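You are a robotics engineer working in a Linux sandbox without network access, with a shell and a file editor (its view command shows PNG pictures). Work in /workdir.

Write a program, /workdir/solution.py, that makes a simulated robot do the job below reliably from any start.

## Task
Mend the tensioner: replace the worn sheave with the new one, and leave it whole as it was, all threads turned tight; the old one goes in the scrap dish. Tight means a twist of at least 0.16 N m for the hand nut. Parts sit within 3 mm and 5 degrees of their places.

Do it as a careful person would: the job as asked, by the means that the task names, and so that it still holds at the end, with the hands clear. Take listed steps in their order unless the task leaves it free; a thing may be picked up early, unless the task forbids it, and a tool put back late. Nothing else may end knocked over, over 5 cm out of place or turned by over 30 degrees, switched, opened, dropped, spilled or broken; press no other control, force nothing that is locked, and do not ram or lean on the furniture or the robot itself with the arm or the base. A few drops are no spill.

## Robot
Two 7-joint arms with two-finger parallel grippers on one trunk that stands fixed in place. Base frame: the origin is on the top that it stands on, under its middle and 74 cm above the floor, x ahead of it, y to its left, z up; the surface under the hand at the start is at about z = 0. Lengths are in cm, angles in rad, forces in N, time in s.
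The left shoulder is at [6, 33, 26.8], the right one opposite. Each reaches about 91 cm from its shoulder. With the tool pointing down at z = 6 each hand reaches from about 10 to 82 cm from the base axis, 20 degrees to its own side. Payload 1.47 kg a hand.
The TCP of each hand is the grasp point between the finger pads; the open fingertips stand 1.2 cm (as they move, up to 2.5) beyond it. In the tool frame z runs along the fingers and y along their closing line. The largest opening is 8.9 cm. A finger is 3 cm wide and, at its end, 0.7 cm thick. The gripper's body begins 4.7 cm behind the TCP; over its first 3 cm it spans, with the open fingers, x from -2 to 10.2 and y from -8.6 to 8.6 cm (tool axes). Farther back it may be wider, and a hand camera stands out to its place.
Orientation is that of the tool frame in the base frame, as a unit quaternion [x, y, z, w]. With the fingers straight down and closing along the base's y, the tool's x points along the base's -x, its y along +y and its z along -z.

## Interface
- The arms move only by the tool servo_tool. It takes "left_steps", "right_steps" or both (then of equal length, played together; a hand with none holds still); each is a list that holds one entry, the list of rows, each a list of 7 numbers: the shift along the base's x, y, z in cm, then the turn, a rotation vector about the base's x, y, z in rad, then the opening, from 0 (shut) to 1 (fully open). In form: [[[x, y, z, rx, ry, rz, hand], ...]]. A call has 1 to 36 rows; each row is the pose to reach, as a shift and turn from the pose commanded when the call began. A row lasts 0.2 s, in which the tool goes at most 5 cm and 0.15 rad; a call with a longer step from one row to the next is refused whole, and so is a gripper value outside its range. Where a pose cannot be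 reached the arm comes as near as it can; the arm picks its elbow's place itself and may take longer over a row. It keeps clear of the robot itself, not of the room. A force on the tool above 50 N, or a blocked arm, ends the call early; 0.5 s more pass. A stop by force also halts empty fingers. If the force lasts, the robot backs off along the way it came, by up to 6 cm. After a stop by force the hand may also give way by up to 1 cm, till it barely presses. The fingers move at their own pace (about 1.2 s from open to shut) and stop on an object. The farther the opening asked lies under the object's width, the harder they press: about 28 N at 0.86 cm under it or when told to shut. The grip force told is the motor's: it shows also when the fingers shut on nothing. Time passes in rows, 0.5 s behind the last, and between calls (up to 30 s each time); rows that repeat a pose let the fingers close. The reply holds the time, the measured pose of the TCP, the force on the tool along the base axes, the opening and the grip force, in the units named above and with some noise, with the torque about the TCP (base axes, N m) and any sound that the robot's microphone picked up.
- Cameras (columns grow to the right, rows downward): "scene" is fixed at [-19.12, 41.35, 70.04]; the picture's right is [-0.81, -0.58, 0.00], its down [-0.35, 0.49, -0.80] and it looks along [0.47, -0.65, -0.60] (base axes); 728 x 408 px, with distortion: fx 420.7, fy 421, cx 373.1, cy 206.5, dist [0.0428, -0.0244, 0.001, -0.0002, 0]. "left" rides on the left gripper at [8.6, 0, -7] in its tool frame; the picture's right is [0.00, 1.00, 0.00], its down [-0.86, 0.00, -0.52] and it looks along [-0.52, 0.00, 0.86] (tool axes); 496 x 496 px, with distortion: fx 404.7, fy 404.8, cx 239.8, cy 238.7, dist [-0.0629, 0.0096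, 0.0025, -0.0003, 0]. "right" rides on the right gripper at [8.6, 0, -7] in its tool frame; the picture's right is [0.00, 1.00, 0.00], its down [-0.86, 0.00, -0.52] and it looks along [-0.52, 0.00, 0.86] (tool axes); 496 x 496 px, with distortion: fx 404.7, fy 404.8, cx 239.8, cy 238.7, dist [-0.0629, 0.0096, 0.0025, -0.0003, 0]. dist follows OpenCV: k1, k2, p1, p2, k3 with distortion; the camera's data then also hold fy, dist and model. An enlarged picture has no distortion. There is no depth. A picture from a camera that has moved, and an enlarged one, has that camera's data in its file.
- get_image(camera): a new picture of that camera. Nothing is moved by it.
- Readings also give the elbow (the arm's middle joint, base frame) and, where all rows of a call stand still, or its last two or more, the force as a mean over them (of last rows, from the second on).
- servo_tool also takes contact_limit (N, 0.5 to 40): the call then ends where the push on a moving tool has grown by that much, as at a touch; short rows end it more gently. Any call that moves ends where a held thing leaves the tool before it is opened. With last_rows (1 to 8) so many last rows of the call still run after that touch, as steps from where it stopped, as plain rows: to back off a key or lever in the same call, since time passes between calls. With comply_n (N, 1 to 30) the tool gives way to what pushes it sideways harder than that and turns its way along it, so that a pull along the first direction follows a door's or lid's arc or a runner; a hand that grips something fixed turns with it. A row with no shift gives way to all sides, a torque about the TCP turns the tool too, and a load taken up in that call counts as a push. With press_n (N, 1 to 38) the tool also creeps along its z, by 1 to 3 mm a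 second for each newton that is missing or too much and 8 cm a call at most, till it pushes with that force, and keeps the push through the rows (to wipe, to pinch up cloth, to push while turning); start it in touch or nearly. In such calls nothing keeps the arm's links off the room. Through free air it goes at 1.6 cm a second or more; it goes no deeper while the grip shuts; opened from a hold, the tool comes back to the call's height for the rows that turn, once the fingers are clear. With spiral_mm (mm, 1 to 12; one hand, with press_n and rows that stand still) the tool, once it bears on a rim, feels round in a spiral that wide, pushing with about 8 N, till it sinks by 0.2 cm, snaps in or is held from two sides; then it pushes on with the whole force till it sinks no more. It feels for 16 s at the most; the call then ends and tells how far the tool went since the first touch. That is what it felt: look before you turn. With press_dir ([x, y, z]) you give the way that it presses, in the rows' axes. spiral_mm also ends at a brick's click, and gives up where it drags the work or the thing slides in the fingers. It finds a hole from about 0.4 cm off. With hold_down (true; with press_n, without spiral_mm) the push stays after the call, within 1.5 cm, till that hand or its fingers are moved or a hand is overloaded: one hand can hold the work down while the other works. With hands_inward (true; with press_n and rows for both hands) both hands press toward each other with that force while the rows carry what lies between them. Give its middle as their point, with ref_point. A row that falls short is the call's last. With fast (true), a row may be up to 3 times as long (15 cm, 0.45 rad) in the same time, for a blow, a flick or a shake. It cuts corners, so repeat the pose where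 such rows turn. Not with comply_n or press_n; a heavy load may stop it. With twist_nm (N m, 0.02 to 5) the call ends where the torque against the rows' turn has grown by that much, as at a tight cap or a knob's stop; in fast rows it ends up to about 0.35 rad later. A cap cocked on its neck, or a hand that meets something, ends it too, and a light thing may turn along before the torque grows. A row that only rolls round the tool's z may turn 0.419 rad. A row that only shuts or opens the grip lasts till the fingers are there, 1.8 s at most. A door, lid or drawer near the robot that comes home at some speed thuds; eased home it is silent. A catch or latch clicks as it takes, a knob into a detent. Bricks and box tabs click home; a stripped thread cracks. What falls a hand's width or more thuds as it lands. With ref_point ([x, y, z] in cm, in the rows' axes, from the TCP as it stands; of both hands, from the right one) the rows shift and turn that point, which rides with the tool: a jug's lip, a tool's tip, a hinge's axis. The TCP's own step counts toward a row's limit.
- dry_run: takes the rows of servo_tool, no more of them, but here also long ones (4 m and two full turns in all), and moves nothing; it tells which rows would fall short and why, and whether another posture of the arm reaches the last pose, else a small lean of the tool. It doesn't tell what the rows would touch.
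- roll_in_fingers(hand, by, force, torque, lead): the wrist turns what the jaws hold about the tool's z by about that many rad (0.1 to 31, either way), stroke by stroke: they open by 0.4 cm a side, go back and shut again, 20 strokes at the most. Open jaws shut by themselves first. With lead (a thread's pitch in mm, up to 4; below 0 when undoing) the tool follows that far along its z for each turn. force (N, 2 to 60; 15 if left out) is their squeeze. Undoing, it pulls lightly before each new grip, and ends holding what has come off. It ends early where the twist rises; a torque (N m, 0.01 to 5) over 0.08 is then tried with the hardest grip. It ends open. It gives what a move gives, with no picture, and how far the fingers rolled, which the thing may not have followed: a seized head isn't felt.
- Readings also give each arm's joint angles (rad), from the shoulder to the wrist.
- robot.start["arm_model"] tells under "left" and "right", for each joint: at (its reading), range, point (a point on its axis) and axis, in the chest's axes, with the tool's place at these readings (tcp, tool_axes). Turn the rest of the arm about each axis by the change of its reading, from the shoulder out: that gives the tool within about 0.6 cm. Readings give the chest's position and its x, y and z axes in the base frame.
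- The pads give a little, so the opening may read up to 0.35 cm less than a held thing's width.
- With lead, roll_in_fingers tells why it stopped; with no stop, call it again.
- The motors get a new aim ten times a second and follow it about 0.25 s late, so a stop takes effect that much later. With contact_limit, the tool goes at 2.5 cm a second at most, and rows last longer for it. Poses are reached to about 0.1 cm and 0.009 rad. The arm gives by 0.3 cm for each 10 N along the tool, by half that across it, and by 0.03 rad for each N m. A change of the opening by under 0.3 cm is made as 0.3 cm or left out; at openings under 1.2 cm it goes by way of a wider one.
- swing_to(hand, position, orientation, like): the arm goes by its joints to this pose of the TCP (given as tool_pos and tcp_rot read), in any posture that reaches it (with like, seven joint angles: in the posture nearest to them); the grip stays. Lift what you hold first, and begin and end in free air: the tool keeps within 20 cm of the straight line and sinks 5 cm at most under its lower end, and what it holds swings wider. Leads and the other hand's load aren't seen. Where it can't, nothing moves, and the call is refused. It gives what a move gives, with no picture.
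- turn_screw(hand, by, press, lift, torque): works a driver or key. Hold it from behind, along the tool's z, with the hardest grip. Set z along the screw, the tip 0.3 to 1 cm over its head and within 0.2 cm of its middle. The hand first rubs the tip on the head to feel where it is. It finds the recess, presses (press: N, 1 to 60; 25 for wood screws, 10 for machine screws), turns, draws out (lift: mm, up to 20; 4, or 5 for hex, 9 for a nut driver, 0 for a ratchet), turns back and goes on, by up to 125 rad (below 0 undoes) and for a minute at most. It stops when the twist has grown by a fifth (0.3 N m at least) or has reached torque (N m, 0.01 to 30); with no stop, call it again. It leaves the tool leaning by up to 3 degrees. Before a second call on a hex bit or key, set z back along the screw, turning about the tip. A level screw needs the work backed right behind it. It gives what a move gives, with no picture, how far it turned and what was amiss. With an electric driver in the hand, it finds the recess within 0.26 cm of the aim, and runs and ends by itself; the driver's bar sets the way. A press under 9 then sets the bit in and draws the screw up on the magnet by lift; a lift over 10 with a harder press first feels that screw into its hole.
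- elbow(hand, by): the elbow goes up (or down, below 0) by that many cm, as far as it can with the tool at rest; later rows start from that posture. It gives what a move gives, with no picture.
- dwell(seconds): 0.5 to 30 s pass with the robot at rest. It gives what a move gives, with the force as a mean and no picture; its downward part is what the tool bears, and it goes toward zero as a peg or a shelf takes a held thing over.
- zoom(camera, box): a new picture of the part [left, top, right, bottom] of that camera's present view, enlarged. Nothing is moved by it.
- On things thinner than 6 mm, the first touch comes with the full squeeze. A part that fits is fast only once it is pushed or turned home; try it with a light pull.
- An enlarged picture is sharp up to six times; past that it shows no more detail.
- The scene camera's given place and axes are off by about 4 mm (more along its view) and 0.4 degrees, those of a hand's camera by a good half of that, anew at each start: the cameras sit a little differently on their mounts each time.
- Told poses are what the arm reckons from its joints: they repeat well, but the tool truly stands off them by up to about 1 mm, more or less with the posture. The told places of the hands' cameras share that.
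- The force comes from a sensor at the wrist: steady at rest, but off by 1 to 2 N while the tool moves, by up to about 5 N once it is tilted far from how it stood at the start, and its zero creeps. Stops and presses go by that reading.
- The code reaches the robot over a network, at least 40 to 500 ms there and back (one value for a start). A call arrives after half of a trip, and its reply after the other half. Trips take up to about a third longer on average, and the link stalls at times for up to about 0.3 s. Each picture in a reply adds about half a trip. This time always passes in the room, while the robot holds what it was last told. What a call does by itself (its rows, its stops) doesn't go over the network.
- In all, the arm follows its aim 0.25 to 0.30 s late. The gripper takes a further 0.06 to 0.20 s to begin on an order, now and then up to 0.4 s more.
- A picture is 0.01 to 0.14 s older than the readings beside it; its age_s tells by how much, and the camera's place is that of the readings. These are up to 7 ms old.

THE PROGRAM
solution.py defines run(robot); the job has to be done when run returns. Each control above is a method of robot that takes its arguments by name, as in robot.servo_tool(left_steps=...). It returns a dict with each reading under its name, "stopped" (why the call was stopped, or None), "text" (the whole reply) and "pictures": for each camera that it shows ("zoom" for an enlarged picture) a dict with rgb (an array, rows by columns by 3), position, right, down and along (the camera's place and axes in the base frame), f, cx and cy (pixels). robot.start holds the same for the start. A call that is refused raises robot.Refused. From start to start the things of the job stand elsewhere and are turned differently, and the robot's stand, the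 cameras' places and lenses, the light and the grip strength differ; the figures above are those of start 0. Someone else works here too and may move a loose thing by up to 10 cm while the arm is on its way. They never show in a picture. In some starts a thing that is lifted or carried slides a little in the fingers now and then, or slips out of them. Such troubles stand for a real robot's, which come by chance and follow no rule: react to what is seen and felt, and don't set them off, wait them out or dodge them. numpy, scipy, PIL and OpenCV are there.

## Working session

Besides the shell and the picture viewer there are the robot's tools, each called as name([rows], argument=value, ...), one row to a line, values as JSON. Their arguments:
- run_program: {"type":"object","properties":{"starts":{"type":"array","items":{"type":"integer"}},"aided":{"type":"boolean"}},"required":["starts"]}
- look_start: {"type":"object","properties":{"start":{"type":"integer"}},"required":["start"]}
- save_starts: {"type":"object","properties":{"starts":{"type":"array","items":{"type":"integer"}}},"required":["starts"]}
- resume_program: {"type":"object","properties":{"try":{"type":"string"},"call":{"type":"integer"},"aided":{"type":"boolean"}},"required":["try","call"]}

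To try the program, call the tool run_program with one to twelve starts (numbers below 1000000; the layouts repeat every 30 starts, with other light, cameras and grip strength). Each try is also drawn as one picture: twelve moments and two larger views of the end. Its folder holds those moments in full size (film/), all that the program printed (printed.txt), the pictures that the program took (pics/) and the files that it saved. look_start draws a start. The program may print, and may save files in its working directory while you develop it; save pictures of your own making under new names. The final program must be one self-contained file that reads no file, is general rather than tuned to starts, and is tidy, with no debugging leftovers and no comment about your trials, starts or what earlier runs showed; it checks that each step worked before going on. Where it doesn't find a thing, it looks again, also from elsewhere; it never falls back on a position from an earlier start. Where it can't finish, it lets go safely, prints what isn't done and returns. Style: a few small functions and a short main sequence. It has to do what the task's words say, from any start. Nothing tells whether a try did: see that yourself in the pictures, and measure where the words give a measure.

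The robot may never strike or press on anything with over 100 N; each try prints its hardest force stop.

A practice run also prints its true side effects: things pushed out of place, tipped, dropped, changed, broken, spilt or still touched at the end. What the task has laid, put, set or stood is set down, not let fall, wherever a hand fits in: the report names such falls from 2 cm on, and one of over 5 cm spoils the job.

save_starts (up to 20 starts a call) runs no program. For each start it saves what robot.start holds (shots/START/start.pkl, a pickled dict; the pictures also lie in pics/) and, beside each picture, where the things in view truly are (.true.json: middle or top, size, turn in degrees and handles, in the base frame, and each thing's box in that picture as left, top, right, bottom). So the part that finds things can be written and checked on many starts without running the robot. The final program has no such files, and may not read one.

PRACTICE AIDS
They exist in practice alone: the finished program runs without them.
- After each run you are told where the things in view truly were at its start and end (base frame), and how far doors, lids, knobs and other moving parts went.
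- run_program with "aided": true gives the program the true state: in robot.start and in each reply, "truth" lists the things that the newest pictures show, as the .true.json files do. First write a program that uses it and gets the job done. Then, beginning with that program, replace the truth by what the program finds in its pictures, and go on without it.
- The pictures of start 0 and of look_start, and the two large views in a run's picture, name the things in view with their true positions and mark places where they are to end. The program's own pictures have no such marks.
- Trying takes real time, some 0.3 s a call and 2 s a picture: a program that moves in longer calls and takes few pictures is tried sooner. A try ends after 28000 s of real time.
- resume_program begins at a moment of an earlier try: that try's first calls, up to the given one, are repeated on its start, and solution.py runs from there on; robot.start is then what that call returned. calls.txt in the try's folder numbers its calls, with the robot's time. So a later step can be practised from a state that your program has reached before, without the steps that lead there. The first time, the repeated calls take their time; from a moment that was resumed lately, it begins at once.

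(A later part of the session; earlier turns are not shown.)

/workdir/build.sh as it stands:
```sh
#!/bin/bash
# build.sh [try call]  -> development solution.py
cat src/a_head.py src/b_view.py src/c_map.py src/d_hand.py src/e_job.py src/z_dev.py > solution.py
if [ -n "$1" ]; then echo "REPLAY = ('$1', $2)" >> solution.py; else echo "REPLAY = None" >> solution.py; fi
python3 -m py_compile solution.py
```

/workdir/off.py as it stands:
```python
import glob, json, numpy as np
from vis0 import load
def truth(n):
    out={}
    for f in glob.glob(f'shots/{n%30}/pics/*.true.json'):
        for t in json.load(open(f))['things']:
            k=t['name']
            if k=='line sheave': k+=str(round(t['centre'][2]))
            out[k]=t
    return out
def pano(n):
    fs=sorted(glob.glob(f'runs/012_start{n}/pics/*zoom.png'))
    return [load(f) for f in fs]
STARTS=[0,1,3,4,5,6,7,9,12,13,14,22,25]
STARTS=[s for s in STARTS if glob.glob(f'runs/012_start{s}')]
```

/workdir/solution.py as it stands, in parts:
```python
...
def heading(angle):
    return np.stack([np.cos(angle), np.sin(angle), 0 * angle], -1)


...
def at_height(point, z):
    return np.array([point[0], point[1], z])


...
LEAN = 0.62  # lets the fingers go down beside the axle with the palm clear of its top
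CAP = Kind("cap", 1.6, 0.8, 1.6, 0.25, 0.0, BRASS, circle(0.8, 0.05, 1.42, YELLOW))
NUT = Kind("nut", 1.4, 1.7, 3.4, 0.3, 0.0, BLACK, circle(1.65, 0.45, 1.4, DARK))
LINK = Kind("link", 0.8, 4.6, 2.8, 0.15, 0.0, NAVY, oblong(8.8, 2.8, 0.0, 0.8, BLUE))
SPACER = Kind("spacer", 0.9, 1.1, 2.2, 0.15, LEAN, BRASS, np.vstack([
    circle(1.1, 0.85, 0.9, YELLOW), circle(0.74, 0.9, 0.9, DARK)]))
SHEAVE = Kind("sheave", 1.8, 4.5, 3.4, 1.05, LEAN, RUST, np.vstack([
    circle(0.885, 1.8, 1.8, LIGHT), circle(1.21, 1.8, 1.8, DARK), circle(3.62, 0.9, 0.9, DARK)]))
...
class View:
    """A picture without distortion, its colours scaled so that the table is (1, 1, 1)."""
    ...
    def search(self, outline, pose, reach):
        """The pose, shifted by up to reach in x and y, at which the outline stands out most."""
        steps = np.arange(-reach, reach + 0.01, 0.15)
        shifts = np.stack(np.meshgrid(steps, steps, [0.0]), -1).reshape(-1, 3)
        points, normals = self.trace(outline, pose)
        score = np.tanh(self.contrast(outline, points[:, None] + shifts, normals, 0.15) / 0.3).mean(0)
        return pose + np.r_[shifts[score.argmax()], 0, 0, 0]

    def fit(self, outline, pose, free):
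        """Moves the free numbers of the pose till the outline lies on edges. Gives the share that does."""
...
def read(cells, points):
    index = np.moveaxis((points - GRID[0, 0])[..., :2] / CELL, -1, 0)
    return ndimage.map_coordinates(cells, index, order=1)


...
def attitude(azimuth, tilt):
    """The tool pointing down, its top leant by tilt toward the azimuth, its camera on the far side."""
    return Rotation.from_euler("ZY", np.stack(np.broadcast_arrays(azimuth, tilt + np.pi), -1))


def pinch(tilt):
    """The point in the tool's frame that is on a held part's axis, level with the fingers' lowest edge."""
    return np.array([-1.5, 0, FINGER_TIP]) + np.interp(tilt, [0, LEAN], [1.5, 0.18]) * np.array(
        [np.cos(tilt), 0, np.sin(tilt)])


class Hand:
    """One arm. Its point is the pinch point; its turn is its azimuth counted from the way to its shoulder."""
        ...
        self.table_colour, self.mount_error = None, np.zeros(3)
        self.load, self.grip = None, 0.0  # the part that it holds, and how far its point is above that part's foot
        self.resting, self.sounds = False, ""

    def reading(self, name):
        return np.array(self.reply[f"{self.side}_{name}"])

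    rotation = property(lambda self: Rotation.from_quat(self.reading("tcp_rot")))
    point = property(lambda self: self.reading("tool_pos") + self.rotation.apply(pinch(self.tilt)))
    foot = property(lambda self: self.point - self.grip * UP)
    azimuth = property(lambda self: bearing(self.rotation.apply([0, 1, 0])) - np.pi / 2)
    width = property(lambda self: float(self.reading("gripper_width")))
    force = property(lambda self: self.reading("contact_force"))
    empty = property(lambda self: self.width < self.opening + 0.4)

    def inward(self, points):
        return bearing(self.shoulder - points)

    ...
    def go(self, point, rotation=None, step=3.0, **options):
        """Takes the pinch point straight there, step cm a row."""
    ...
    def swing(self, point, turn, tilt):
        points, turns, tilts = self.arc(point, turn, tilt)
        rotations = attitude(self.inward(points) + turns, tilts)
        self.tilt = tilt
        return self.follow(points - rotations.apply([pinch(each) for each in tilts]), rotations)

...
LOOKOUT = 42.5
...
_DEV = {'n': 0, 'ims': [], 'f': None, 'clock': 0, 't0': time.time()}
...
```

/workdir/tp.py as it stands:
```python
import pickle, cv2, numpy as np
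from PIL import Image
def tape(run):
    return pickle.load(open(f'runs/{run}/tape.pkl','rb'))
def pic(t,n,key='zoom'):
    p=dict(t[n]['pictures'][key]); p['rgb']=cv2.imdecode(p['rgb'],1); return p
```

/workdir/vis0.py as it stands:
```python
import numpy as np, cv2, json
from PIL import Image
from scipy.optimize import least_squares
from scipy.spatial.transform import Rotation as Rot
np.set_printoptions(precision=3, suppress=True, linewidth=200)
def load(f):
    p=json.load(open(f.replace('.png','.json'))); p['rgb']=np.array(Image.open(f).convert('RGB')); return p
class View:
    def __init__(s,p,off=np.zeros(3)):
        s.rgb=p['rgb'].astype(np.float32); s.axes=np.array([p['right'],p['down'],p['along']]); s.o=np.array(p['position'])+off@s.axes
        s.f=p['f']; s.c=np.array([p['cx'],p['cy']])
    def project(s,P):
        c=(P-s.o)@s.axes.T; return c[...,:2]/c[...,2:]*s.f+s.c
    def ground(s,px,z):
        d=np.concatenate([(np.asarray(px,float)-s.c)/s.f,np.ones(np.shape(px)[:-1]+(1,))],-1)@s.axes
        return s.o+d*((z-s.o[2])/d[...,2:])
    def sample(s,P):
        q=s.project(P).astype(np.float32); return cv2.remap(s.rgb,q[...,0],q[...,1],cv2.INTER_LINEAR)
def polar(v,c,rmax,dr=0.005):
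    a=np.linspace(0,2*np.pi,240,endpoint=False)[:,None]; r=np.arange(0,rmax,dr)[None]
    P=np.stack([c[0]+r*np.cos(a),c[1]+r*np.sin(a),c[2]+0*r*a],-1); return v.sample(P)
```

```bash
cd /workdir && cat > t8.py <<'EOF'
import re,sys
from tp import *
exec(open('solution.py').read())
_DEV['f']=open('/dev/null','w')
K={k.name:k for k in (CAP,NUT,LINK,SPACER,SHEAVE)}
for run in sys.argv[1:]:
    t=tape(run); zs=[i for i,r in enumerate(t) if r.get('_name')=='zoom']
    table=np.median([pic(t,i)['rgb'][:200:4,::4] for i in zs[:8]],(0,1,2))
    for l in open(f'runs/{run}/log.txt'):
        m=re.match(r'\[(\d+) .*?\] measure (\w+) \[(.*?)\] ([\d.]+) off \[(.*?)\]',l)
        if not m: continue
        n=int(m[1]); k=K[m[2]]; pose=np.array(m[3].split(),float); off=np.array(m[5].split(),float)
        v=View(pic(t,n),table,np.zeros(3)); place=pose[:3]-off
        p0=v.search(k.outline,np.r_[place,0,0,pose[5]*(k is LINK)],0.45 if place[2]>15 else 1.0)
        fr=(0,1,5) if k is LINK else (0,1)
        a,ma=v.fit(k.outline,p0,fr); b,mb=v.fit(k.outline,p0,(*fr,2))
        ray=b[:3]-v.eye; c=v.eye+ray*(place[2]-v.eye[2])/ray[2]
        print(n,k.name,place,'fixed',a[:2],round(ma,2),'free dz',round(b[2]-place[2],2),round(mb,2),'diff',c[:2]-a[:2],'dist',round(np.linalg.norm(ray),1))
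EOF
python3 t8.py 015_start17 021_start0 021_start5
```

```text
47 cap [ 28.05 -14.96  14.5 ] fixed [ 28.25 -14.9 ] 1.0 free dz 0.23 1.0 diff [-0.  0.] dist 14.7
63 nut [ 28.05 -14.96  13.  ] fixed [ 28.23 -14.88] 0.81 free dz -0.1 0.83 diff [-0.01  0.02] dist 15.1
85 link [ 30.85 -14.91  12.1 ] fixed [ 30.82 -14.81] 0.75 free dz 0.03 0.75 diff [0.01 0.  ] dist 14.8
101 sheave [ 28.05 -14.96  10.3 ] fixed [ 28.19 -14.81] 0.83 free dz 0.04 0.84 diff [-0.  0.] dist 17.2
116 spacer [ 28.05 -14.97   9.4 ] fixed [ 28.23 -14.84] 0.78 free dz 0.02 0.78 diff [0. 0.] dist 16.3
131 sheave [ 28.05 -14.97   7.6 ] fixed [ 28.21 -14.8 ] 0.74 free dz 0.06 0.76 diff [-0.  0.] dist 17.2
146 spacer [ 28.05 -14.97   6.7 ] fixed [ 28.23 -14.83] 0.71 free dz -0.04 0.71 diff [ 0. -0.] dist 16.4
161 sheave [ 28.05 -14.96   4.9 ] fixed [ 28.21 -14.81] 0.73 free dz 0.02 0.73 diff [-0.  0.] dist 17.2
179 sheave [45.01 39.03  0.  ] fixed [44.86 38.82] 0.51 free dz 0.45 0.93 diff [-0.02 -0.01] dist 17.6
195 sheave [35.5 22.5  0. ] fixed [35.18 22.41] 0.93 free dz 0.03 0.93 diff [-0. -0.] dist 17.8
202 sheave [ 28.06 -14.89  16.2 ] fixed [ 28.28 -14.86] 0.85 free dz 0.06 0.85 diff [-0.  0.] dist 14.7
206 sheave [ 28.   -14.91  13.6 ] fixed [ 28.21 -14.81] 0.85 free dz 0.02 0.85 diff [-0.  0.] dist 14.7
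211 sheave [ 27.97 -14.9    4.89] fixed [ 28.21 -14.81] 0.7 free dz 0.06 0.69 diff [-0.  0.] dist 14.7
218 spacer [59.96 34.52  0.  ] fixed [59.96 34.71] 0.81 free dz -0.11 0.76 diff [-0.  0.] dist 17.0
225 spacer [ 28.06 -14.88  16.19] fixed [ 28.26 -14.84] 0.82 free dz -0.07 0.86 diff [-0.  0.] dist 14.0
229 spacer [ 28.05 -14.91  14.57] fixed [ 28.89 -15.44] 0.51 free dz -0.94 0.72 diff [ 0.04 -0.05] dist 14.7
234 spacer [ 28.   -14.92   6.71] fixed [ 28.21 -14.79] 0.58 free dz -0.03 0.58 diff [ 0. -0.] dist 13.9
241 sheave [50.99 28.46  0.  ] fixed [51.02 28.69] 0.92 free dz 0.0 0.92 diff [0. 0.] dist 17.8
248 sheave [ 28.05 -14.9   16.23] fixed [ 28.23 -14.83] 0.84 free dz 0.05 0.85 diff [-0.  0.] dist 14.8
252 sheave [ 28.   -14.87  13.56] fixed [ 28.19 -14.8 ] 0.84 free dz 0.05 0.85 diff [-0.  0.] dist 14.8
257 sheave [ 28.02 -14.9    7.59] fixed [ 28.22 -14.84] 0.72 free dz 0.01 0.73 diff [-0.  0.] dist 14.8
264 spacer [46.56 22.56  0.  ] fixed [46.52 22.72] 0.81 free dz -0.1 0.79 diff [-0.  0.] dist 16.9
271 spacer [ 28.11 -14.83  16.22] fixed [ 28.34 -14.78] 0.92 free dz -0.0 0.92 diff [-0. -0.] dist 13.9
275 spacer [ 28.05 -14.91  14.54] fixed [ 28.23 -14.8 ] 0.88 free dz -0.05 0.88 diff [-0.  0.] dist 13.9
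280 spacer [ 28.08 -14.93   9.35] fixed [ 28.24 -14.84] 0.7 free dz 0.01 0.71 diff [0. 0.] dist 13.9
286 sheave [36.01  1.57  0.  ] fixed [36.09  1.72] 0.92 free dz 0.06 0.92 diff [-0. -0.] dist 17.7
293 sheave [ 27.96 -14.85  16.25] fixed [ 28.16 -14.78] 0.83 free dz 0.05 0.83 diff [-0.  0.] dist 14.8
297 sheave [ 27.96 -14.96  13.59] fixed [ 28.16 -14.85] 0.82 free dz 0.06 0.83 diff [-0.01  0.  ] dist 14.8
302 sheave [ 28.03 -14.93  10.27] fixed [ 28.22 -14.84] 0.72 free dz 0.07 0.75 diff [-0.  0.] dist 14.8
308 link [ 25.58 -31.51   0.  ] fixed [ 25.88 -31.46] 0.78 free dz 0.07 0.78 diff [ 0.02 -0.02] dist 15.1
316 link [ 30.8  -14.97  16.25] fixed [ 30.86 -14.84] 0.88 free dz 0.03 0.91 diff [-0.01  0.  ] dist 13.0
320 link [ 30.82 -14.92  14.64] fixed [ 30.91 -14.7 ] 0.91 free dz 0.05 0.91 diff [-0.02 -0.  ] dist 12.9
323 link [ 30.84 -15.03  12.13] fixed [ 30.93 -14.77] 0.8 free dz 0.03 0.81 diff [-0.01  0.  ] dist 13.0
329 nut [ 13.5  -12.03   0.  ] fixed [ 13.8  -12.26] 1.0 free dz -0.06 0.96 diff [-0.01  0.01] dist 15.2
336 nut [ 27.99 -14.81  16.15] fixed [ 28.17 -14.76] 0.94 free dz 0.02 0.96 diff [ 0. -0.] dist 13.0
340 nut [ 27.9  -14.87  15.  ] fixed [ 28.25 -14.93] 0.81 free dz 0.13 0.96 diff [ 0.02 -0.01] dist 12.8
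347 cap [28.53  1.49  0.  ] fixed [28.75  1.55] 1.0 free dz -0.01 1.0 diff [-0.  0.] dist 15.4
354 cap [ 27.99 -14.95  16.23] fixed [ 28.22 -14.89] 0.96 free dz 0.04 0.92 diff [ 0. -0.] dist 13.0
359 cap [ 28.03 -15.    15.14] fixed [ 28.22 -14.94] 0.92 free dz 0.04 0.92 diff [ 0. -0.] dist 13.0
42 cap [ 28.  -15.   14.5] fixed [ 28.08 -14.93] 1.0 free dz 0.12 1.0 diff [-0. -0.] dist 15.9
44 cap [ 28.  -15.   14.5] fixed [ 27.98 -15.11] 1.0 free dz 0.2 1.0 diff [-0. -0.] dist 15.7
46 cap [ 28.  -15.   14.5] fixed [ 28.22 -15.17] 0.98 free dz 0.18 1.0 diff [-0.  0.] dist 15.8
49 cap [ 28.1  -15.06  14.5 ] fixed [ 27.99 -15.18] 1.0 free dz 0.07 1.0 diff [ 0. -0.] dist 14.9
63 nut [ 28.1  -15.07  13.  ] fixed [ 27.99 -15.2 ] 0.75 free dz -0.12 0.79 diff [-0.01  0.02] dist 15.2
42 cap [55.   2.  14.5] fixed [55.22  1.86] 1.0 free dz 0.03 1.0 diff [0. 0.] dist 16.1
44 cap [55.   2.  14.5] fixed [55.22  2.17] 1.0 free dz 0.08 1.0 diff [-0.  0.] dist 15.8
46 cap [55.   2.  14.5] fixed [54.9  2.1] 1.0 free dz -0.11 1.0 diff [-0. -0.] dist 16.0
49 cap [55.11  2.03 14.5 ] fixed [55.29  2.09] 1.0 free dz -0.1 1.0 diff [-0.  0.] dist 15.0
63 nut [55.1   2.03 13.  ] fixed [55.3   2.03] 0.69 free dz -0.43 0.88 diff [-0.04  0.1 ] dist 15.5
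117 link [55.01 -0.76 12.1 ] fixed [55.33 -0.78] 0.58 free dz -0.3 0.75 diff [-0.02  0.13] dist 15.2
131 sheave [55.1   2.04 10.3 ] fixed [55.26  2.05] 0.48 free dz -0.41 0.84 diff [0.01 0.  ] dist 17.6
144 spacer [55.1   2.04  9.4 ] fixed [55.25  2.06] 0.65 free dz -0.47 0.76 diff [ 0.01 -0.02] dist 16.9
177 spacer [ 22.5 -19.    0. ] fixed [ 22.57 -19.3 ] 0.76 free dz -0.56 0.94 diff [-0.   -0.03] dist 17.7
187 sheave [55.11  2.04  7.6 ] fixed [55.27  2.06] 0.45 free dz -0.41 0.76 diff [ 0.01 -0.01] dist 17.7
189 sheave [55.11  2.03  7.6 ] fixed [55.25  2.12] 0.44 free dz -0.4 0.76 diff [ 0.01 -0.  ] dist 17.7
193 sheave [55.1   2.04  7.6 ] fixed [55.3   2.04] 0.47 free dz -0.38 0.78 diff [ 0. -0.] dist 17.6
206 spacer [55.11  2.04  6.7 ] fixed [55.27  2.09] 0.59 free dz -0.47 0.7 diff [ 0.02 -0.03] dist 16.9
219 sheave [55.1   2.03  4.9 ] fixed [55.27  2.08] 0.49 free dz -0.39 0.7 diff [ 0.02 -0.02] dist 17.7
235 sheave [62.5 15.   0. ] fixed [62.6  14.62] 0.5 free dz -0.38 0.93 diff [0.   0.01] dist 18.4
241 sheave [55.13  2.12 16.53] fixed [55.35  2.16] 0.51 free dz -0.4 0.84 diff [0.02 0.01] dist 15.2
250 spacer [32.95  8.93  0.  ] fixed [33.16  8.85] 0.66 free dz -0.59 0.83 diff [-0.01 -0.03] dist 17.7
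256 spacer [55.09  2.06 16.59] fixed [55.3   2.09] 0.6 free dz -0.33 0.7 diff [ 0.01 -0.01] dist 14.3
264 spacer [61.59 15.06  0.  ] fixed [61.77 15.13] 0.65 free dz -0.62 0.74 diff [ 0.03 -0.01] dist 17.8
270 spacer [55.12  2.04 16.53] fixed [55.25  2.19] 0.57 free dz 1.81 0.39 diff [-0.07  0.14] dist 12.1
278 spacer [61.52 14.99  0.  ] fixed [61.61 15.22] 0.54 free dz -0.64 0.72 diff [ 0.04 -0.  ] dist 17.7
284 spacer [55.16  2.09 16.6 ] fixed [55.32  2.16] 0.59 free dz -0.44 0.76 diff [ 0.02 -0.02] dist 14.4
292 spacer [61.45 14.95  0.  ] fixed [61.56 15.12] 0.54 free dz -0.62 0.73 diff [ 0.04 -0.01] dist 17.7
298 spacer [55.1   2.04 16.55] fixed [55.16  2.38] 0.31 free dz 1.69 0.49 diff [ 0.07 -0.12] dist 12.3
306 spacer [61.51 15.01  0.  ] fixed [61.66 15.19] 0.58 free dz -0.62 0.73 diff [ 0.04 -0.01] dist 17.7
312 spacer [55.04  2.04 16.49] fixed [55.28  2.13] 0.61 free dz -0.38 0.75 diff [ 0.01 -0.02] dist 14.3
320 spacer [61.48 14.96  0.  ] fixed [61.62 15.14] 0.57 free dz -0.62 0.73 diff [ 0.04 -0.01] dist 17.7
326 spacer [55.1   2.04 16.6 ] fixed [55.3  2.1] 0.6 free dz -0.42 0.78 diff [ 0.02 -0.01] dist 14.4
334 spacer [61.57 14.97  0.  ] fixed [61.7  15.11] 0.54 free dz -0.62 0.73 diff [ 0.04 -0.01] dist 17.7
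340 spacer [55.12  2.12 16.62] fixed [55.24  2.17] 0.55 free dz -0.49 0.79 diff [ 0.02 -0.01] dist 14.4
350 sheave [48.02 25.54  0.  ] fixed [47.98 25.67] 0.47 free dz -0.47 0.92 diff [0. 0.] dist 18.5
356 sheave [55.12  2.07 16.61] fixed [55.26  2.17] 0.41 free dz -0.47 0.83 diff [0.03 0.01] dist 15.3
366 spacer [ 22.46 -16.52   0.  ] fixed [ 22.69 -16.58] 0.75 free dz -0.6 0.89 diff [ 0.   -0.03] dist 17.7
372 spacer [55.04  1.92 16.52] fixed [55.24  1.99] 0.65 free dz -0.41 0.82 diff [ 0.01 -0.  ] dist 14.3
380 spacer [61.55 15.02  0.  ] fixed [61.73 15.16] 0.58 free dz -0.63 0.75 diff [ 0.04 -0.01] dist 17.7
386 spacer [55.12  1.97 16.54] fixed [55.08  2.39] 0.23 free dz 2.08 0.43 diff [ 0.12 -0.11] dist 11.9
394 spacer [61.51 14.99  0.  ] fixed [61.58 15.2 ] 0.55 free dz -0.66 0.72 diff [ 0.04 -0.  ] dist 17.8
400 spacer [55.13  2.03 16.63] fixed [55.24  2.42] 0.23 free dz 2.32 0.38 diff [ 0.06 -0.13] dist 11.6
408 spacer [61.52 14.98  0.  ] fixed [61.68 15.1 ] 0.55 free dz -0.64 0.74 diff [ 0.04 -0.  ] dist 17.7
414 spacer [55.15  1.97 16.64] fixed [55.33  1.99] 0.53 free dz -0.44 0.75 diff [ 0.01 -0.01] dist 14.4
422 spacer [61.51 14.97  0.  ] fixed [61.67 15.13] 0.57 free dz -0.63 0.71 diff [ 0.03 -0.01] dist 17.8
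428 spacer [55.15  2.02 16.6 ] fixed [55.26  2.43] 0.26 free dz 2.36 0.41 diff [ 0.05 -0.14] dist 11.5
436 spacer [61.54 15.01  0.  ] fixed [61.71 15.19] 0.61 free dz -0.6 0.73 diff [ 0.02 -0.02] dist 17.6
442 spacer [55.09  1.99 16.59] fixed [55.25  2.39] 0.23 free dz 2.01 0.39 diff [ 0.05 -0.09] dist 12.0
450 spacer [61.52 15.08  0.  ] fixed [61.67 15.24] 0.54 free dz -0.62 0.68 diff [ 0.03 -0.02] dist 17.7
456 spacer [55.11  2.02 16.63] fixed [55.27  2.09] 0.66 free dz -0.41 0.81 diff [ 0.01 -0.  ] dist 14.3
```

```bash
cd /workdir && python3 -c "
from off import *
for n in range(30):
    T=truth(n); f=lambda k:(np.round(T[k]['centre'][:2]).astype(int).tolist() if k in T else None)
    print(n,'axle',f('thread cap'),'link',f('guard link'),'spare',f('new sheave'),'dish',f('scrap dish'),'leaf',f('leaflet'),T.get('leaflet',{}).get('turn_deg',T.get('leaflet',{}).get('turn')))
"; cat runs/020_start0/log.txt | head -30; ls
```

```text
0 axle [28, -15] link [31, -15] spare [13, 5] dish [29, -50] leaf [51, -17] None
1 axle [28, -15] link [31, -15] spare [24, 26] dish [29, -50] leaf [55, -18] None
2 axle [28, -25] link [31, -25] spare [19, -3] dish [29, -60] leaf [53, -11] None
3 axle [38, -19] link [40, -17] spare [10, 6] dish [63, -43] leaf [50, 0] None
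4 axle [28, -20] link [31, -20] spare [36, 2] dish [29, -55] leaf [56, -16] None
5 axle [55, 2] link [55, -1] spare [62, 14] dish [20, 1] leaf [61, -21] None
6 axle [23, -10] link [26, -10] spare [26, 15] dish [24, -45] leaf [51, -2] None
7 axle [28, -20] link [31, -20] spare None dish [29, -55] leaf [52, -31] None
8 axle [23, -15] link [26, -15] spare None dish [24, -50] leaf [47, -28] None
9 axle [55, 2] link [55, -1] spare [77, -7] dish [20, 1] leaf None None
10 axle [28, -20] link [31, -20] spare None dish [29, -55] leaf [54, -16] None
11 axle [23, -5] link [26, -5] spare [16, 7] dish [24, -40] leaf [48, -7] None
12 axle [23, -25] link [26, -25] spare [37, -12] dish [24, -60] leaf [55, -34] None
13 axle [28, -10] link [31, -10] spare [36, 20] dish None leaf [56, -13] None
14 axle [23, -5] link [26, -5] spare [32, 32] dish None leaf [55, -16] None
15 axle [55, 2] link [55, -1] spare [75, 15] dish None leaf [58, -27] None
16 axle [28, -10] link [31, -10] spare [32, 27] dish [29, -45] leaf [52, -22] None
17 axle [28, -15] link [31, -15] spare [35, 22] dish [29, -50] leaf [52, -11] None
18 axle [23, -20] link [26, -20] spare [25, 2] dish None leaf [50, -28] None
19 axle [55, 2] link [55, -1] spare [71, 13] dish [20, 1] leaf None None
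20 axle [23, -5] link [26, -5] spare [26, 8] dish [24, -40] leaf [53, -18] None
21 axle [23, -5] link [26, -5] spare [25, 12] dish [24, -40] leaf [53, -13] None
22 axle [55, 2] link [55, -1] spare [72, 16] dish [20, 1] leaf [60, -23] None
23 axle [23, -10] link [26, -10] spare [29, 8] dish [24, -45] leaf [53, -11] None
24 axle [23, -10] link [26, -10] spare [34, 4] dish [24, -45] leaf [53, -14] None
25 axle [55, 2] link [55, -1] spare [62, 17] dish [20, 1] leaf [52, -26] None
26 axle [28, -15] link [31, -15] spare [18, 18] dish [29, -50] leaf [55, -26] None
27 axle [28, -15] link [31, -15] spare [21, 10] dish [29, -50] leaf [53, -13] None
28 axle [23, -10] link [26, -10] spare [18, 9] dish [24, -45] leaf [52, -1] None
29 axle [23, -25] link [26, -25] spare [24, 1] dish [24, -60] leaf [55, -27] None
grip [ 27.96 -14.95  14.48] [0.1 0.6 0.5] 1.61 28.3 None
pull [ 27.96 -14.94  14.48] [ 0.6 -1.4 -2.5] 1.61 27.6 None
pull [ 27.96 -14.94  14.48] [ 1.  -1.9 -5.4] 1.61 27.9 None
pull [ 27.96 -14.94  14.48] [ 0.7 -1.3 -6.4] 1.61 27.8 None
pull [ 27.96 -14.94  14.49] [ 0.9 -1.9 -8.9] 1.61 28.0 None
pull [ 27.95 -15.03  15.04] [-0.1  0.9  4.1] 1.61 28.0 pop
push [ 28.01 -15.06  14.62] [-0.1 -0.3  2.2] 0.0 22.3 None
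push [ 28.01 -15.08  14.61] [-0.2  0.3  4.2] 0.0 22.1 None
push [ 28.02 -15.08  14.61] [ 0.  -0.4  5.4] 0.0 21.9 None
push [ 28.03 -15.12  14.61] [-0.2  1.2  8.6] 0.0 22.3 None
push [ 28.04 -15.13  14.6 ] [-0.8  1.9 10.3] 0.0 21.5 None
push [ 28.04 -15.13  14.6 ] [-1.1  2.8 11.9] 0.0 22.2 None
push [ 28.04 -15.14  14.59] [-1.4  3.6 13.6] 0.0 22.3 None
push [ 28.02 -15.1   14.52] [-2.   4.7 14.3] 0.0 22.0 snap
__pycache__
build.sh
dbg.py
e1.py
e2.py
e3.py
e4.py
e5.py
e6.py
e7.py
e8.py
e9.py
kin.py
lib0.py
mont.py
n1.py
n2.py
off.py
pics
runs
shots
solution.py
src
src_v1
start0
t1.py
t2.py
t3.py
t4.py
t5.py
t6.py
t7.py
t8.py
tmp
tp.py
vis0.py
x1.py
x2.py
```

```bash
cd /workdir && cat > x3.py <<'EOF'

def _run(robot):
    L, R = Hand(robot, "left"), Hand(robot, "right")
    def dry(hand, points, turns, tilt):
        rot = attitude(hand.inward(points) + turns, tilt)
        places = points - rot.apply(pinch(tilt))
        rows = np.hstack([places - hand.reading("tool_pos"), (rot * hand.rotation.inv()).as_rotvec(), np.full((len(points), 1), 0.5)])
        r = robot.robot.dry_run(**{f"{hand.side}_steps": [rows.tolist()]})
        return r['text'].replace('\n', ' | ')[:420]
    R.go(at_height(R.point, 42.5)); L.go(at_height(L.point, 42.5))
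    R.swing(R.point, 0.0, 0.0); L.swing(L.point, 0.0, 0.0)
    L.swing(np.array([28, -10, 30.]), 0, 0)
    for reach, ang in ((29, 1.4), (42, 1.4), (42, 1.0), (29, 0.6)):
        R.swing(at_height(R.shoulder, LOOKOUT) + reach * heading(np.array(-ang)), 0.0, 0.0)
        print('==', reach, ang, R.reading('elbow'), file=_DEV['f'])
        for axle in ((23, -25), (23, -20)):
            for z, tilt in ((18.5, 0), (13.3, 0), (6, LEAN), (17, LEAN)):
                for end in (2.3, -2.3):
                    turns = np.linspace(0, end, 24) if tilt == 0 else np.linspace(0, end / 2.3 * 1.5, 16)
                    pts = np.tile([*axle, z], (len(turns), 1)).astype(float)
                    print(axle, z, tilt, end, dry(L, pts, turns, tilt), file=_DEV['f'], flush=True)
EOF
./build.sh && cat x3.py >> solution.py && python3 -m py_compile solution.py
```

```text
(no output)
```

run_program(starts=[12])

```text
start 12: the program ran to its end; ended at 34 s after 73 calls; force stops 0; side effects: none; picture: runs/022_start12/film.png
truly, at the start (base frame, cm): line sheave middle [23.0, -25.0, 3.1], turned -90.0 degrees; new sheave middle [37.0, -12.4, 0.9], turned 107.0 degrees; line sheave middle [23.0, -25.0, 8.5], turned -90.0 degrees; line sheave middle [23.0, -25.0, 11.2], turned -90.0 degrees; guard link middle [25.8, -25.0, 12.4], turned -90.0 degrees; hand nut middle [23.0, -25.0, 13.7], turned -90.0 degrees; thread cap middle [23.0, -25.0, 15.3], turned -90.0 degrees; worn sheave middle [23.0, -25.0, 5.8], turned -90.0 degrees; scrap dish inside top [24.0, -60.0, 0.4], turned -90.0 degrees; leaflet middle [54.9, -34.5, 13.3], turned -87.0 degrees; scrap dish middle [24.0, -60.0, 1.5], turned -90.0 degrees
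truly, at the end (base frame, cm): line sheave middle [23.0, -25.0, 3.1], turned -90.0 degrees; new sheave middle [37.0, -12.4, 0.9], turned 107.0 degrees; line sheave middle [23.0, -25.0, 8.5], turned -90.0 degrees; line sheave middle [23.0, -25.0, 11.2], turned -90.0 degrees; guard link middle [25.8, -25.0, 12.4], turned -90.0 degrees; hand nut middle [23.0, -25.0, 13.7], turned -90.0 degrees; thread cap middle [23.0, -25.0, 15.3], turned -90.0 degrees; worn sheave middle [23.0, -25.0, 5.8], turned -90.0 degrees; scrap dish inside top [24.0, -60.0, 0.4], turned -90.0 degrees; leaflet middle [54.9, -34.5, 13.3], turned -87.0 degrees
```

```bash
cd /workdir && cat runs/022_start12/log.txt | cut -c1-400
```

```text
== 29 1.4 [ -1.31 -24.29  54.31]
(23, -25) 18.5 0 2.3 left hand would fall short: row 1, 2, 3, 4, 5, 6, 7, 8, 9, 10, 11, 12, 13, 14, 15, 16, 17, 18, 19, 20, 21, 22, 23, 24 (row 1: the arm would meet the other arm; short by 6.7 cm and 0.07 rad; another posture of the arm reaches the last pose)
(23, -25) 18.5 0 -2.3 left hand would fall short: row 1, 2, 3, 4, 5, 6, 7, 8, 9, 10, 11, 12, 13, 14, 15, 16, 17, 18, 19, 20, 21, 22, 23, 24 (row 1: the arm would meet the other arm; short by 6.7 cm and 0.07 rad; no clear posture reaches the last pose from here; it does with the tool turned by [-0.244, 0.105, 0.0] rad about the base axes)
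(23, -25) 13.3 0 2.3 left hand would fall short: row 1, 2, 3, 4, 5, 6, 7, 8, 9, 10, 11, 12, 13, 14, 15, 16, 17, 18, 19, 20, 21, 22, 23, 24 (row 1: the arm would meet the other arm; short by 7.2 cm and 0.052 rad; another posture of the arm reaches the last pose)
(23, -25) 13.3 0 -2.3 left hand would fall short: row 1, 2, 3, 4, 5, 6, 7, 8, 9, 10, 11, 12, 13, 14, 15, 16, 17, 18, 19, 20, 21, 22, 23, 24 (row 1: the arm would meet the other arm; short by 7.2 cm and 0.052 rad; another posture of the arm reaches the last pose)
(23, -25) 6 0.62 2.3 left hand would fall short: row 8, 9, 10, 11, 12, 13, 14, 15, 16 (row 8: the arm would meet the robot's body; short by 0.0 cm and 0.087 rad; no clear posture reaches the last pose from here)
(23, -25) 6 0.62 -2.3 every row is in reach
(23, -25) 17 0.62 2.3 left hand would fall short: row 1, 2, 3, 4, 5, 6, 7, 8, 9, 10, 11, 12, 13, 14, 15, 16 (row 1: the arm would meet the other arm; short by 3.4 cm and 0.105 rad; no clear posture reaches the last pose from here)
(23, -25) 17 0.62 -2.3 left hand would fall short: row 1 (row 1: the arm would meet the other arm; short by 3.4 cm and 0.105 rad; another posture of the arm reaches the last pose)
(23, -20) 18.5 0 2.3 left hand would fall short: row 1, 2, 3, 4, 5, 6, 7, 8, 9, 10, 11, 12, 13, 14, 15, 16, 17, 18, 19, 20, 21, 22, 23, 24 (row 1: the arm would meet the other arm; short by 1.5 cm and 0.017 rad; another posture of the arm reaches the last pose)
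(23, -20) 18.5 0 -2.3 left hand would fall short: row 1, 2, 9, 10, 11, 12, 13, 14, 15, 16, 17, 18, 19, 20, 21, 22, 23, 24 (row 1: the arm would meet the other arm; short by 1.5 cm and 0.017 rad; another posture of the arm reaches the last pose)
(23, -20) 13.3 0 2.3 every row is in reach
(23, -20) 13.3 0 -2.3 left hand would fall short: row 9, 10, 11, 12, 13, 14, 15, 16, 17, 18, 19, 20, 21, 22, 23, 24 (row 9: the arm would meet the other arm; short by 0.0 cm and 0.122 rad; another posture of the arm reaches the last pose)
(23, -20) 6 0.62 2.3 left hand would fall short: row 12, 13, 14, 15, 16 (row 12: the arm would meet the robot's body; short by 0.1 cm and 0.14 rad; no clear posture reaches the last pose from here; it does with the tool turned by [-0.209, -0.436, -0.209] rad about the base axes)
(23, -20) 6 0.62 -2.3 every row is in reach
(23, -20) 17 0.62 2.3 left hand would fall short: row 6, 7, 8, 9, 10, 11, 12, 13, 14, 15, 16 (row 6: the arm would meet the other arm; short by 0.0 cm and 0.07 rad; no clear posture reaches the last pose from here; it does with the tool turned by [-0.384, 0.279, -0.209] rad about the base axes)
(23, -20) 17 0.62 -2.3 every row is in reach
== 42 1.4 [  5.1  -35.18  56.51]
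(23, -25) 18.5 0 2.3 left hand would fall short: row 1, 2, 3, 4, 5, 6, 7, 8, 9, 10, 11, 12, 13, 14, 15, 16, 17, 18, 19, 20, 21, 22, 23, 24 (row 1: the arm would meet the other arm; short by 6.3 cm and 0.07 rad; another posture of the arm reaches the last pose)
(23, -25) 18.5 0 -2.3 left hand would fall short: row 1, 2, 3, 4, 5, 6, 7, 8, 9, 10, 11, 12, 13, 14, 15, 16, 17, 18, 19, 20, 21, 22, 23, 24 (row 1: the arm would meet the other arm; short by 6.3 cm and 0.07 rad; another posture of the arm reaches the last pose)
(23, -25) 13.3 0 2.3 left hand would fall short: row 1, 2, 3, 4, 5, 6, 7, 8, 9, 10, 11, 12, 13, 14, 15, 16, 17, 18, 19, 20, 21, 22, 23, 24 (row 1: the arm would meet the other arm; short by 6.8 cm and 0.052 rad; another posture of the arm reaches the last pose)
(23, -25) 13.3 0 -2.3 left hand would fall short: row 1, 2, 3, 4, 5, 6, 7, 8, 9, 11, 12, 13, 14, 15, 16, 17, 18, 19, 20, 21, 22, 23, 24 (row 1: the arm would meet the other arm; short by 6.8 cm and 0.052 rad; another posture of the arm reaches the last pose)
(23, -25) 6 0.62 2.3 left hand would fall short: row 9, 10, 11, 12, 13, 14, 15, 16 (row 9: the arm would meet the other arm; short by 0.0 cm and 0.087 rad; no clear posture reaches the last pose from here)
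(23, -25) 6 0.62 -2.3 every row is in reach
(23, -25) 17 0.62 2.3 left hand would fall short: row 1, 2, 3, 4, 5, 6, 7, 8, 9, 10, 11, 12, 13, 14, 15, 16 (row 1: the arm would meet the other arm; short by 2.1 cm and 0.07 rad; no clear posture reaches the last pose from here)
(23, -25) 17 0.62 -2.3 left hand would fall short: row 1, 2 (row 1: the arm would meet the other arm; short by 2.1 cm and 0.07 rad; another posture of the arm reaches the last pose)
(23, -20) 18.5 0 2.3 left hand would fall short: row 2, 3, 4, 5, 6, 7, 8, 9, 10, 11, 12, 13, 14, 15, 16, 17, 18, 19, 20, 21, 22, 23, 24 (row 2: the arm would meet the other arm; short by 0.2 cm and 0.087 rad; another posture of the arm reaches the last pose)
(23, -20) 18.5 0 -2.3 left hand would fall short: row 9, 10, 11, 12, 13, 14, 15, 16, 17, 18, 19, 20, 21, 22, 23, 24 (row 9: the arm would meet the other arm; short by 0.0 cm and 0.14 rad; another posture of the arm reaches the last pose)
(23, -20) 13.3 0 2.3 every row is in reach
(23, -20) 13.3 0 -2.3 left hand would fall short: row 9, 10, 11, 12, 13, 14, 15, 16, 17, 18, 19, 20, 21, 22, 23, 24 (row 9: the arm would meet the other arm; short by 0.0 cm and 0.105 rad; another posture of the arm reaches the last pose)
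(23, -20) 6 0.62 2.3 left hand would fall short: row 13, 14, 15, 16 (row 13: the arm would meet the other arm; short by 0.0 cm and 0.052 rad; no clear posture reaches the last pose from here; it does with the tool turned by [-0.105, -0.209, -0.105] rad about the base axes)
(23, -20) 6 0.62 -2.3 every row is in reach
(23, -20) 17 0.62 2.3 left hand would fall short: row 6, 7, 8, 9, 10, 11, 12, 13, 14, 15, 16 (row 6: the arm would meet the other arm; short by 0.0 cm and 0.07 rad; no clear posture reaches the last pose from here; it does with the tool turned by [-0.384, 0.279, -0.209] rad about the base axes)
(23, -20) 17 0.62 -2.3 every row is in reach
== 42 1.0 [  6.4  -34.9   56.51]
(23, -25) 18.5 0 2.3 left hand would fall short: row 1, 2, 3, 4, 5, 6, 7, 8, 9, 10, 11, 12, 13, 14, 15, 16, 17, 18, 19, 20, 21, 22, 23, 24 (row 1: the arm would meet the other arm; short by 6.3 cm and 0.07 rad; another posture of the arm reaches the last pose)
(23, -25) 18.5 0 -2.3 left hand would fall short: row 1, 2, 3, 4, 5, 6, 7, 8, 9, 10, 11, 12, 13, 14, 15, 16, 17, 18, 19, 20, 21, 22, 23, 24 (row 1: the arm would meet the other arm; short by 6.3 cm and 0.07 rad; no clear posture reaches the last pose from here; it does with the tool turned by [-0.244, 0.105, 0.0] rad about the base axes)
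(23, -25) 13.3 0 2.3 left hand would fall short: row 1, 2, 3, 4, 5, 6, 7, 8, 9, 10, 11, 12, 13, 14, 15, 16, 17, 18, 19, 20, 21, 22, 23, 24 (row 1: the arm would meet the other arm; short by 6.9 cm and 0.052 rad; another posture of the arm reaches the last pose)
(23, -25) 13.3 0 -2.3 left hand would fall short: row 1, 2, 3, 4, 5, 6, 7, 8, 9, 10, 11, 12, 13, 14, 15, 16, 17, 18, 19, 20, 21, 22, 23, 24 (row 1: the arm would meet the other arm; short by 6.9 cm and 0.052 rad; another posture of the arm reaches the last pose)
(23, -25) 6 0.62 2.3 left hand would fall short: row 8, 9, 10, 11, 12, 13, 14, 15, 16 (row 8: the arm would meet the robot's body; short by 0.0 cm and 0.105 rad; no clear posture reaches the last pose from here; it does with the tool turned by [-0.367, 0.297, -0.209] rad about the base axes)
(23, -25) 6 0.62 -2.3 every row is in reach
(23, -25) 17 0.62 2.3 left hand would fall short: row 1, 2, 3, 4, 5, 6, 7, 8, 9, 10, 11, 12, 13, 14, 15, 16 (row 1: the arm would meet the other arm; short by 3.4 cm and 0.105 rad; no clear posture reaches the last pose from here)
(23, -25) 17 0.62 -2.3 left hand would fall short: row 1, 2, 3 (row 1: the arm would meet the other arm; short by 3.4 cm and 0.105 rad; another posture of the arm reaches the last pose)
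(23, -20) 18.5 0 2.3 left hand would fall short: row 1, 2, 3, 4, 5, 6, 7, 8, 9, 10, 11, 12, 13, 14, 15, 16, 17, 18, 19, 20, 21, 22, 23, 24 (row 1: the arm would meet the other arm; short by 1.1 cm and 0.017 rad; another posture of the arm reaches the last pose)
(23, -20) 18.5 0 -2.3 left hand would fall short: row 1, 2, 10, 11, 12, 13, 14, 15, 16, 17, 18, 19, 20, 21, 22, 23, 24 (row 1: the arm would meet the other arm; short by 1.1 cm and 0.017 rad; another posture of the arm reaches the last pose)
(23, -20) 13.3 0 2.3 every row is in reach
(23, -20) 13.3 0 -2.3 left hand would fall short: row 10, 11, 12, 13, 14, 15, 16, 17, 18, 19, 20, 21, 22, 23, 24 (row 10: the arm would meet the other arm; short by 0.0 cm and 0.07 rad; another posture of the arm reaches the last pose)
(23, -20) 6 0.62 2.3 left hand would fall short: row 12, 13, 14, 15, 16 (row 12: the arm would meet the other arm; short by 0.0 cm and 0.087 rad; no clear posture reaches the last pose from here; it does with the tool turned by [-0.209, -0.436, -0.209] rad about the base axes)
(23, -20) 6 0.62 -2.3 every row is in reach
(23, -20) 17 0.62 2.3 left hand would fall short: row 5, 6, 7, 8, 9, 10, 11, 12, 13, 14, 15, 16 (row 5: the arm would meet the other arm; short by 0.0 cm and 0.087 rad; no clear posture reaches the last pose from here; it does with the tool turned by [-0.384, 0.279, -0.209] rad about the base axes)
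(23, -20) 17 0.62 -2.3 every row is in reach
== 29 0.6 [ -2.39 -26.7   54.7 ]
(23, -25) 18.5 0 2.3 left hand would fall short: row 1, 2, 3, 4, 5, 6, 7, 8, 9, 10 (row 1: the arm would meet the other arm; short by 3.4 cm and 0.035 rad; another posture of the arm reaches the last pose)
(23, -25) 18.5 0 -2.3 left hand would fall short: row 1, 2, 3, 4, 5, 6, 7, 8, 9, 10, 11, 12, 13, 14, 15, 16, 17, 18, 19, 20, 21, 22, 23, 24 (row 1: the arm would meet the other arm; short by 3.4 cm and 0.035 rad; no clear posture reaches the last pose from here; it does with the tool turned by [-0.244, 0.105, 0.0] rad about the base axes)
(23, -25) 13.3 0 2.3 left hand would fall short: row 1, 2, 3, 4, 5, 6, 7, 8, 9, 10, 11, 12, 13, 14, 15, 16, 17, 18, 19, 20, 21, 22, 23, 24 (row 1: the arm would meet the other arm; short by 5.6 cm and 0.035 rad; another posture of the arm reaches the last pose)
(23, -25) 13.3 0 -2.3 left hand would fall short: row 1, 2, 3, 4, 5, 6, 7, 8, 9, 10, 11, 12, 13, 14, 15, 16, 17, 18, 19, 20, 21, 22, 23, 24 (row 1: the arm would meet the other arm; short by 5.6 cm and 0.035 rad; no clear posture reaches the last pose from here; it does with the tool turned by [-0.244, 0.105, 0.0] rad about the base axes)
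(23, -25) 6 0.62 2.3 left hand would fall short: row 7, 8, 9, 10, 11, 12, 13, 14, 15, 16 (row 7: the arm would meet the other arm; short by 0.0 cm and 0.07 rad; no clear posture reaches the last pose from here; it does with the tool turned by [-0.367, 0.297, -0.209] rad about the base axes)
(23, -25) 6 0.62 -2.3 every row is in reach
(23, -25) 17 0.62 2.3 left hand would fall short: row 1, 2, 3, 4, 5, 6, 7, 8, 9, 10, 11, 12, 13, 14, 15, 16 (row 1: the arm would meet the other arm; short by 3.3 cm and 0.105 rad; no clear posture reaches the last pose from here)
(23, -25) 17 0.62 -2.3 left hand would fall short: row 1, 2, 3 (row 1: the arm would meet the other arm; short by 3.3 cm and 0.105 rad; another posture of the arm reaches the last pose)
(23, -20) 18.5 0 2.3 left hand would fall short: row 1, 2, 3, 4, 5, 6, 7, 8, 9, 10, 11, 12, 13, 14, 15, 16, 17, 18, 19, 20, 21, 22, 23, 24 (row 1: the arm would meet the other arm; short by 0.6 cm and 0.0 rad; another posture of the arm reaches the last pose)
(23, -20) 18.5 0 -2.3 left hand would fall short: row 1, 2, 12, 13, 14, 15, 16, 17, 18, 19, 20, 21, 22, 23, 24 (row 1: the arm would meet the other arm; short by 0.6 cm and 0.0 rad; another posture of the arm reaches the last pose)
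(23, -20) 13.3 0 2.3 every row is in reach
(23, -20) 13.3 0 -2.3 left hand would fall short: row 11, 12, 13, 14, 15, 16, 17, 18, 19, 20, 21, 22, 23, 24 (row 11: the arm would meet the other arm; short by 0.0 cm and 0.07 rad; another posture of the arm reaches the last pose)
(23, -20) 6 0.62 2.3 left hand would fall short: row 12, 13, 14, 15, 16 (row 12: the arm would meet the robot's body; short by 0.1 cm and 0.14 rad; no clear posture reaches the last pose from here; it does with the tool turned by [-0.209, -0.436, -0.209] rad about the base axes)
(23, -20) 6 0.62 -2.3 every row is in reach
(23, -20) 17 0.62 2.3 left hand would fall short: row 5, 6, 7, 8, 9, 10, 11, 12, 13, 14, 15, 16 (row 5: the arm would meet the other arm; short by 0.1 cm and 0.14 rad; no clear posture reaches the last pose from here; it does with the tool turned by [-0.419, -0.105, -0.297] rad about the base axes)
(23, -20) 17 0.62 -2.3 every row is in reach
```

```bash
cd /workdir && cat > x3.py <<'EOF'

import re
def _run(robot):
    L, R = Hand(robot, "left"), Hand(robot, "right")
    out = []
    def dry(hand, points, turns, tilt):
        rot = attitude(hand.inward(points) + turns, tilt)
        places = points - rot.apply(pinch(tilt))
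        rows = np.hstack([places - hand.reading("tool_pos"), (rot * hand.rotation.inv()).as_rotvec(), np.full((len(points), 1), 0.5)])
        text = robot.robot.dry_run(**{f"{hand.side}_steps": [rows.tolist()]})['text']
        m = re.search(r'short: row ([\d, ]+) \(row \d+: ([^;]*)', text)
        bad = [int(x) - 1 for x in m[1].split(',')] if m else []
        ch = 'x' if not m else 'o' if 'other arm' in m[2] else 'b' if 'body' in m[2] else 's' if 'itself' in m[2] else 'x'
        if ch == 'x' and m: print(m[2], file=_DEV['f'])
        return ''.join(ch if i in bad else '.' for i in range(len(points)))
    R.go(at_height(R.point, 42.5)); L.go(at_height(L.point, 42.5))
    R.swing(R.point, 0.0, 0.0); L.swing(L.point, 0.0, 0.0)
    for H, O in ((R, L), (L, R)):
        O.swing(at_height(O.shoulder, LOOKOUT) + 29 * heading(np.array(O.sign * 1.4)), 0.0, 0.0)
        H.swing(np.array([30, -12, 30.]), 0, 0)
        print('==', H.side, file=_DEV['f'])
        for axle in ((23, -25), (23, -20), (28, -25), (28, -20), (23, -15), (28, -15), (23, -10), (23, -5)):
            for z, tilt in ((21, 0), (13.3, 0), (6, LEAN), (12, LEAN), (18.5, LEAN)):
                res = []
                for end in (-2.4, 2.4):
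                    turns = np.linspace(0, end, 13)
                    pts = np.tile([*axle, z], (len(turns), 1)).astype(float)
                    res.append(dry(H, pts, turns, tilt))
                s = res[0][:0:-1] + res[1]
                print(axle, '%4.1f %.1f' % (z, tilt), s[:12], s[12], s[13:], 'inward %d' % np.degrees(H.inward(pts[0])), file=_DEV['f'], flush=True)
                out.append((H.side, axle, z, tilt, s))
    pickle.dump(out, open('reach.pkl', 'wb'))
EOF
./build.sh && cat x3.py >> solution.py && python3 -m py_compile solution.py
```

```text
(no output)
```

run_program(starts=[12])

```text
start 12: the program ran to its end; ended at 64 s after 169 calls; force stops 0; side effects: none; picture: runs/023_start12/film.png
truly, at the start (base frame, cm): line sheave middle [23.0, -25.0, 3.1], turned -90.0 degrees; new sheave middle [37.0, -12.4, 0.9], turned 107.0 degrees; line sheave middle [23.0, -25.0, 8.5], turned -90.0 degrees; line sheave middle [23.0, -25.0, 11.2], turned -90.0 degrees; guard link middle [25.8, -25.0, 12.4], turned -90.0 degrees; hand nut middle [23.0, -25.0, 13.7], turned -90.0 degrees; thread cap middle [23.0, -25.0, 15.3], turned -90.0 degrees; worn sheave middle [23.0, -25.0, 5.8], turned -90.0 degrees; scrap dish inside top [24.0, -60.0, 0.4], turned -90.0 degrees; leaflet middle [54.9, -34.5, 13.3], turned -87.0 degrees; scrap dish middle [24.0, -60.0, 1.5], turned -90.0 degrees
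truly, at the end (base frame, cm): line sheave middle [23.0, -25.0, 3.1], turned -90.0 degrees; new sheave middle [37.0, -12.4, 0.9], turned 107.0 degrees; line sheave middle [23.0, -25.0, 8.5], turned -90.0 degrees; line sheave middle [23.0, -25.0, 11.2], turned -90.0 degrees; guard link middle [25.8, -25.0, 12.4], turned -90.0 degrees; hand nut middle [23.0, -25.0, 13.7], turned -90.0 degrees; thread cap middle [23.0, -25.0, 15.3], turned -90.0 degrees; worn sheave middle [23.0, -25.0, 5.8], turned -90.0 degrees; scrap dish inside top [24.0, -60.0, 0.4], turned -90.0 degrees; leaflet middle [54.9, -34.5, 13.3], turned -87.0 degrees
```

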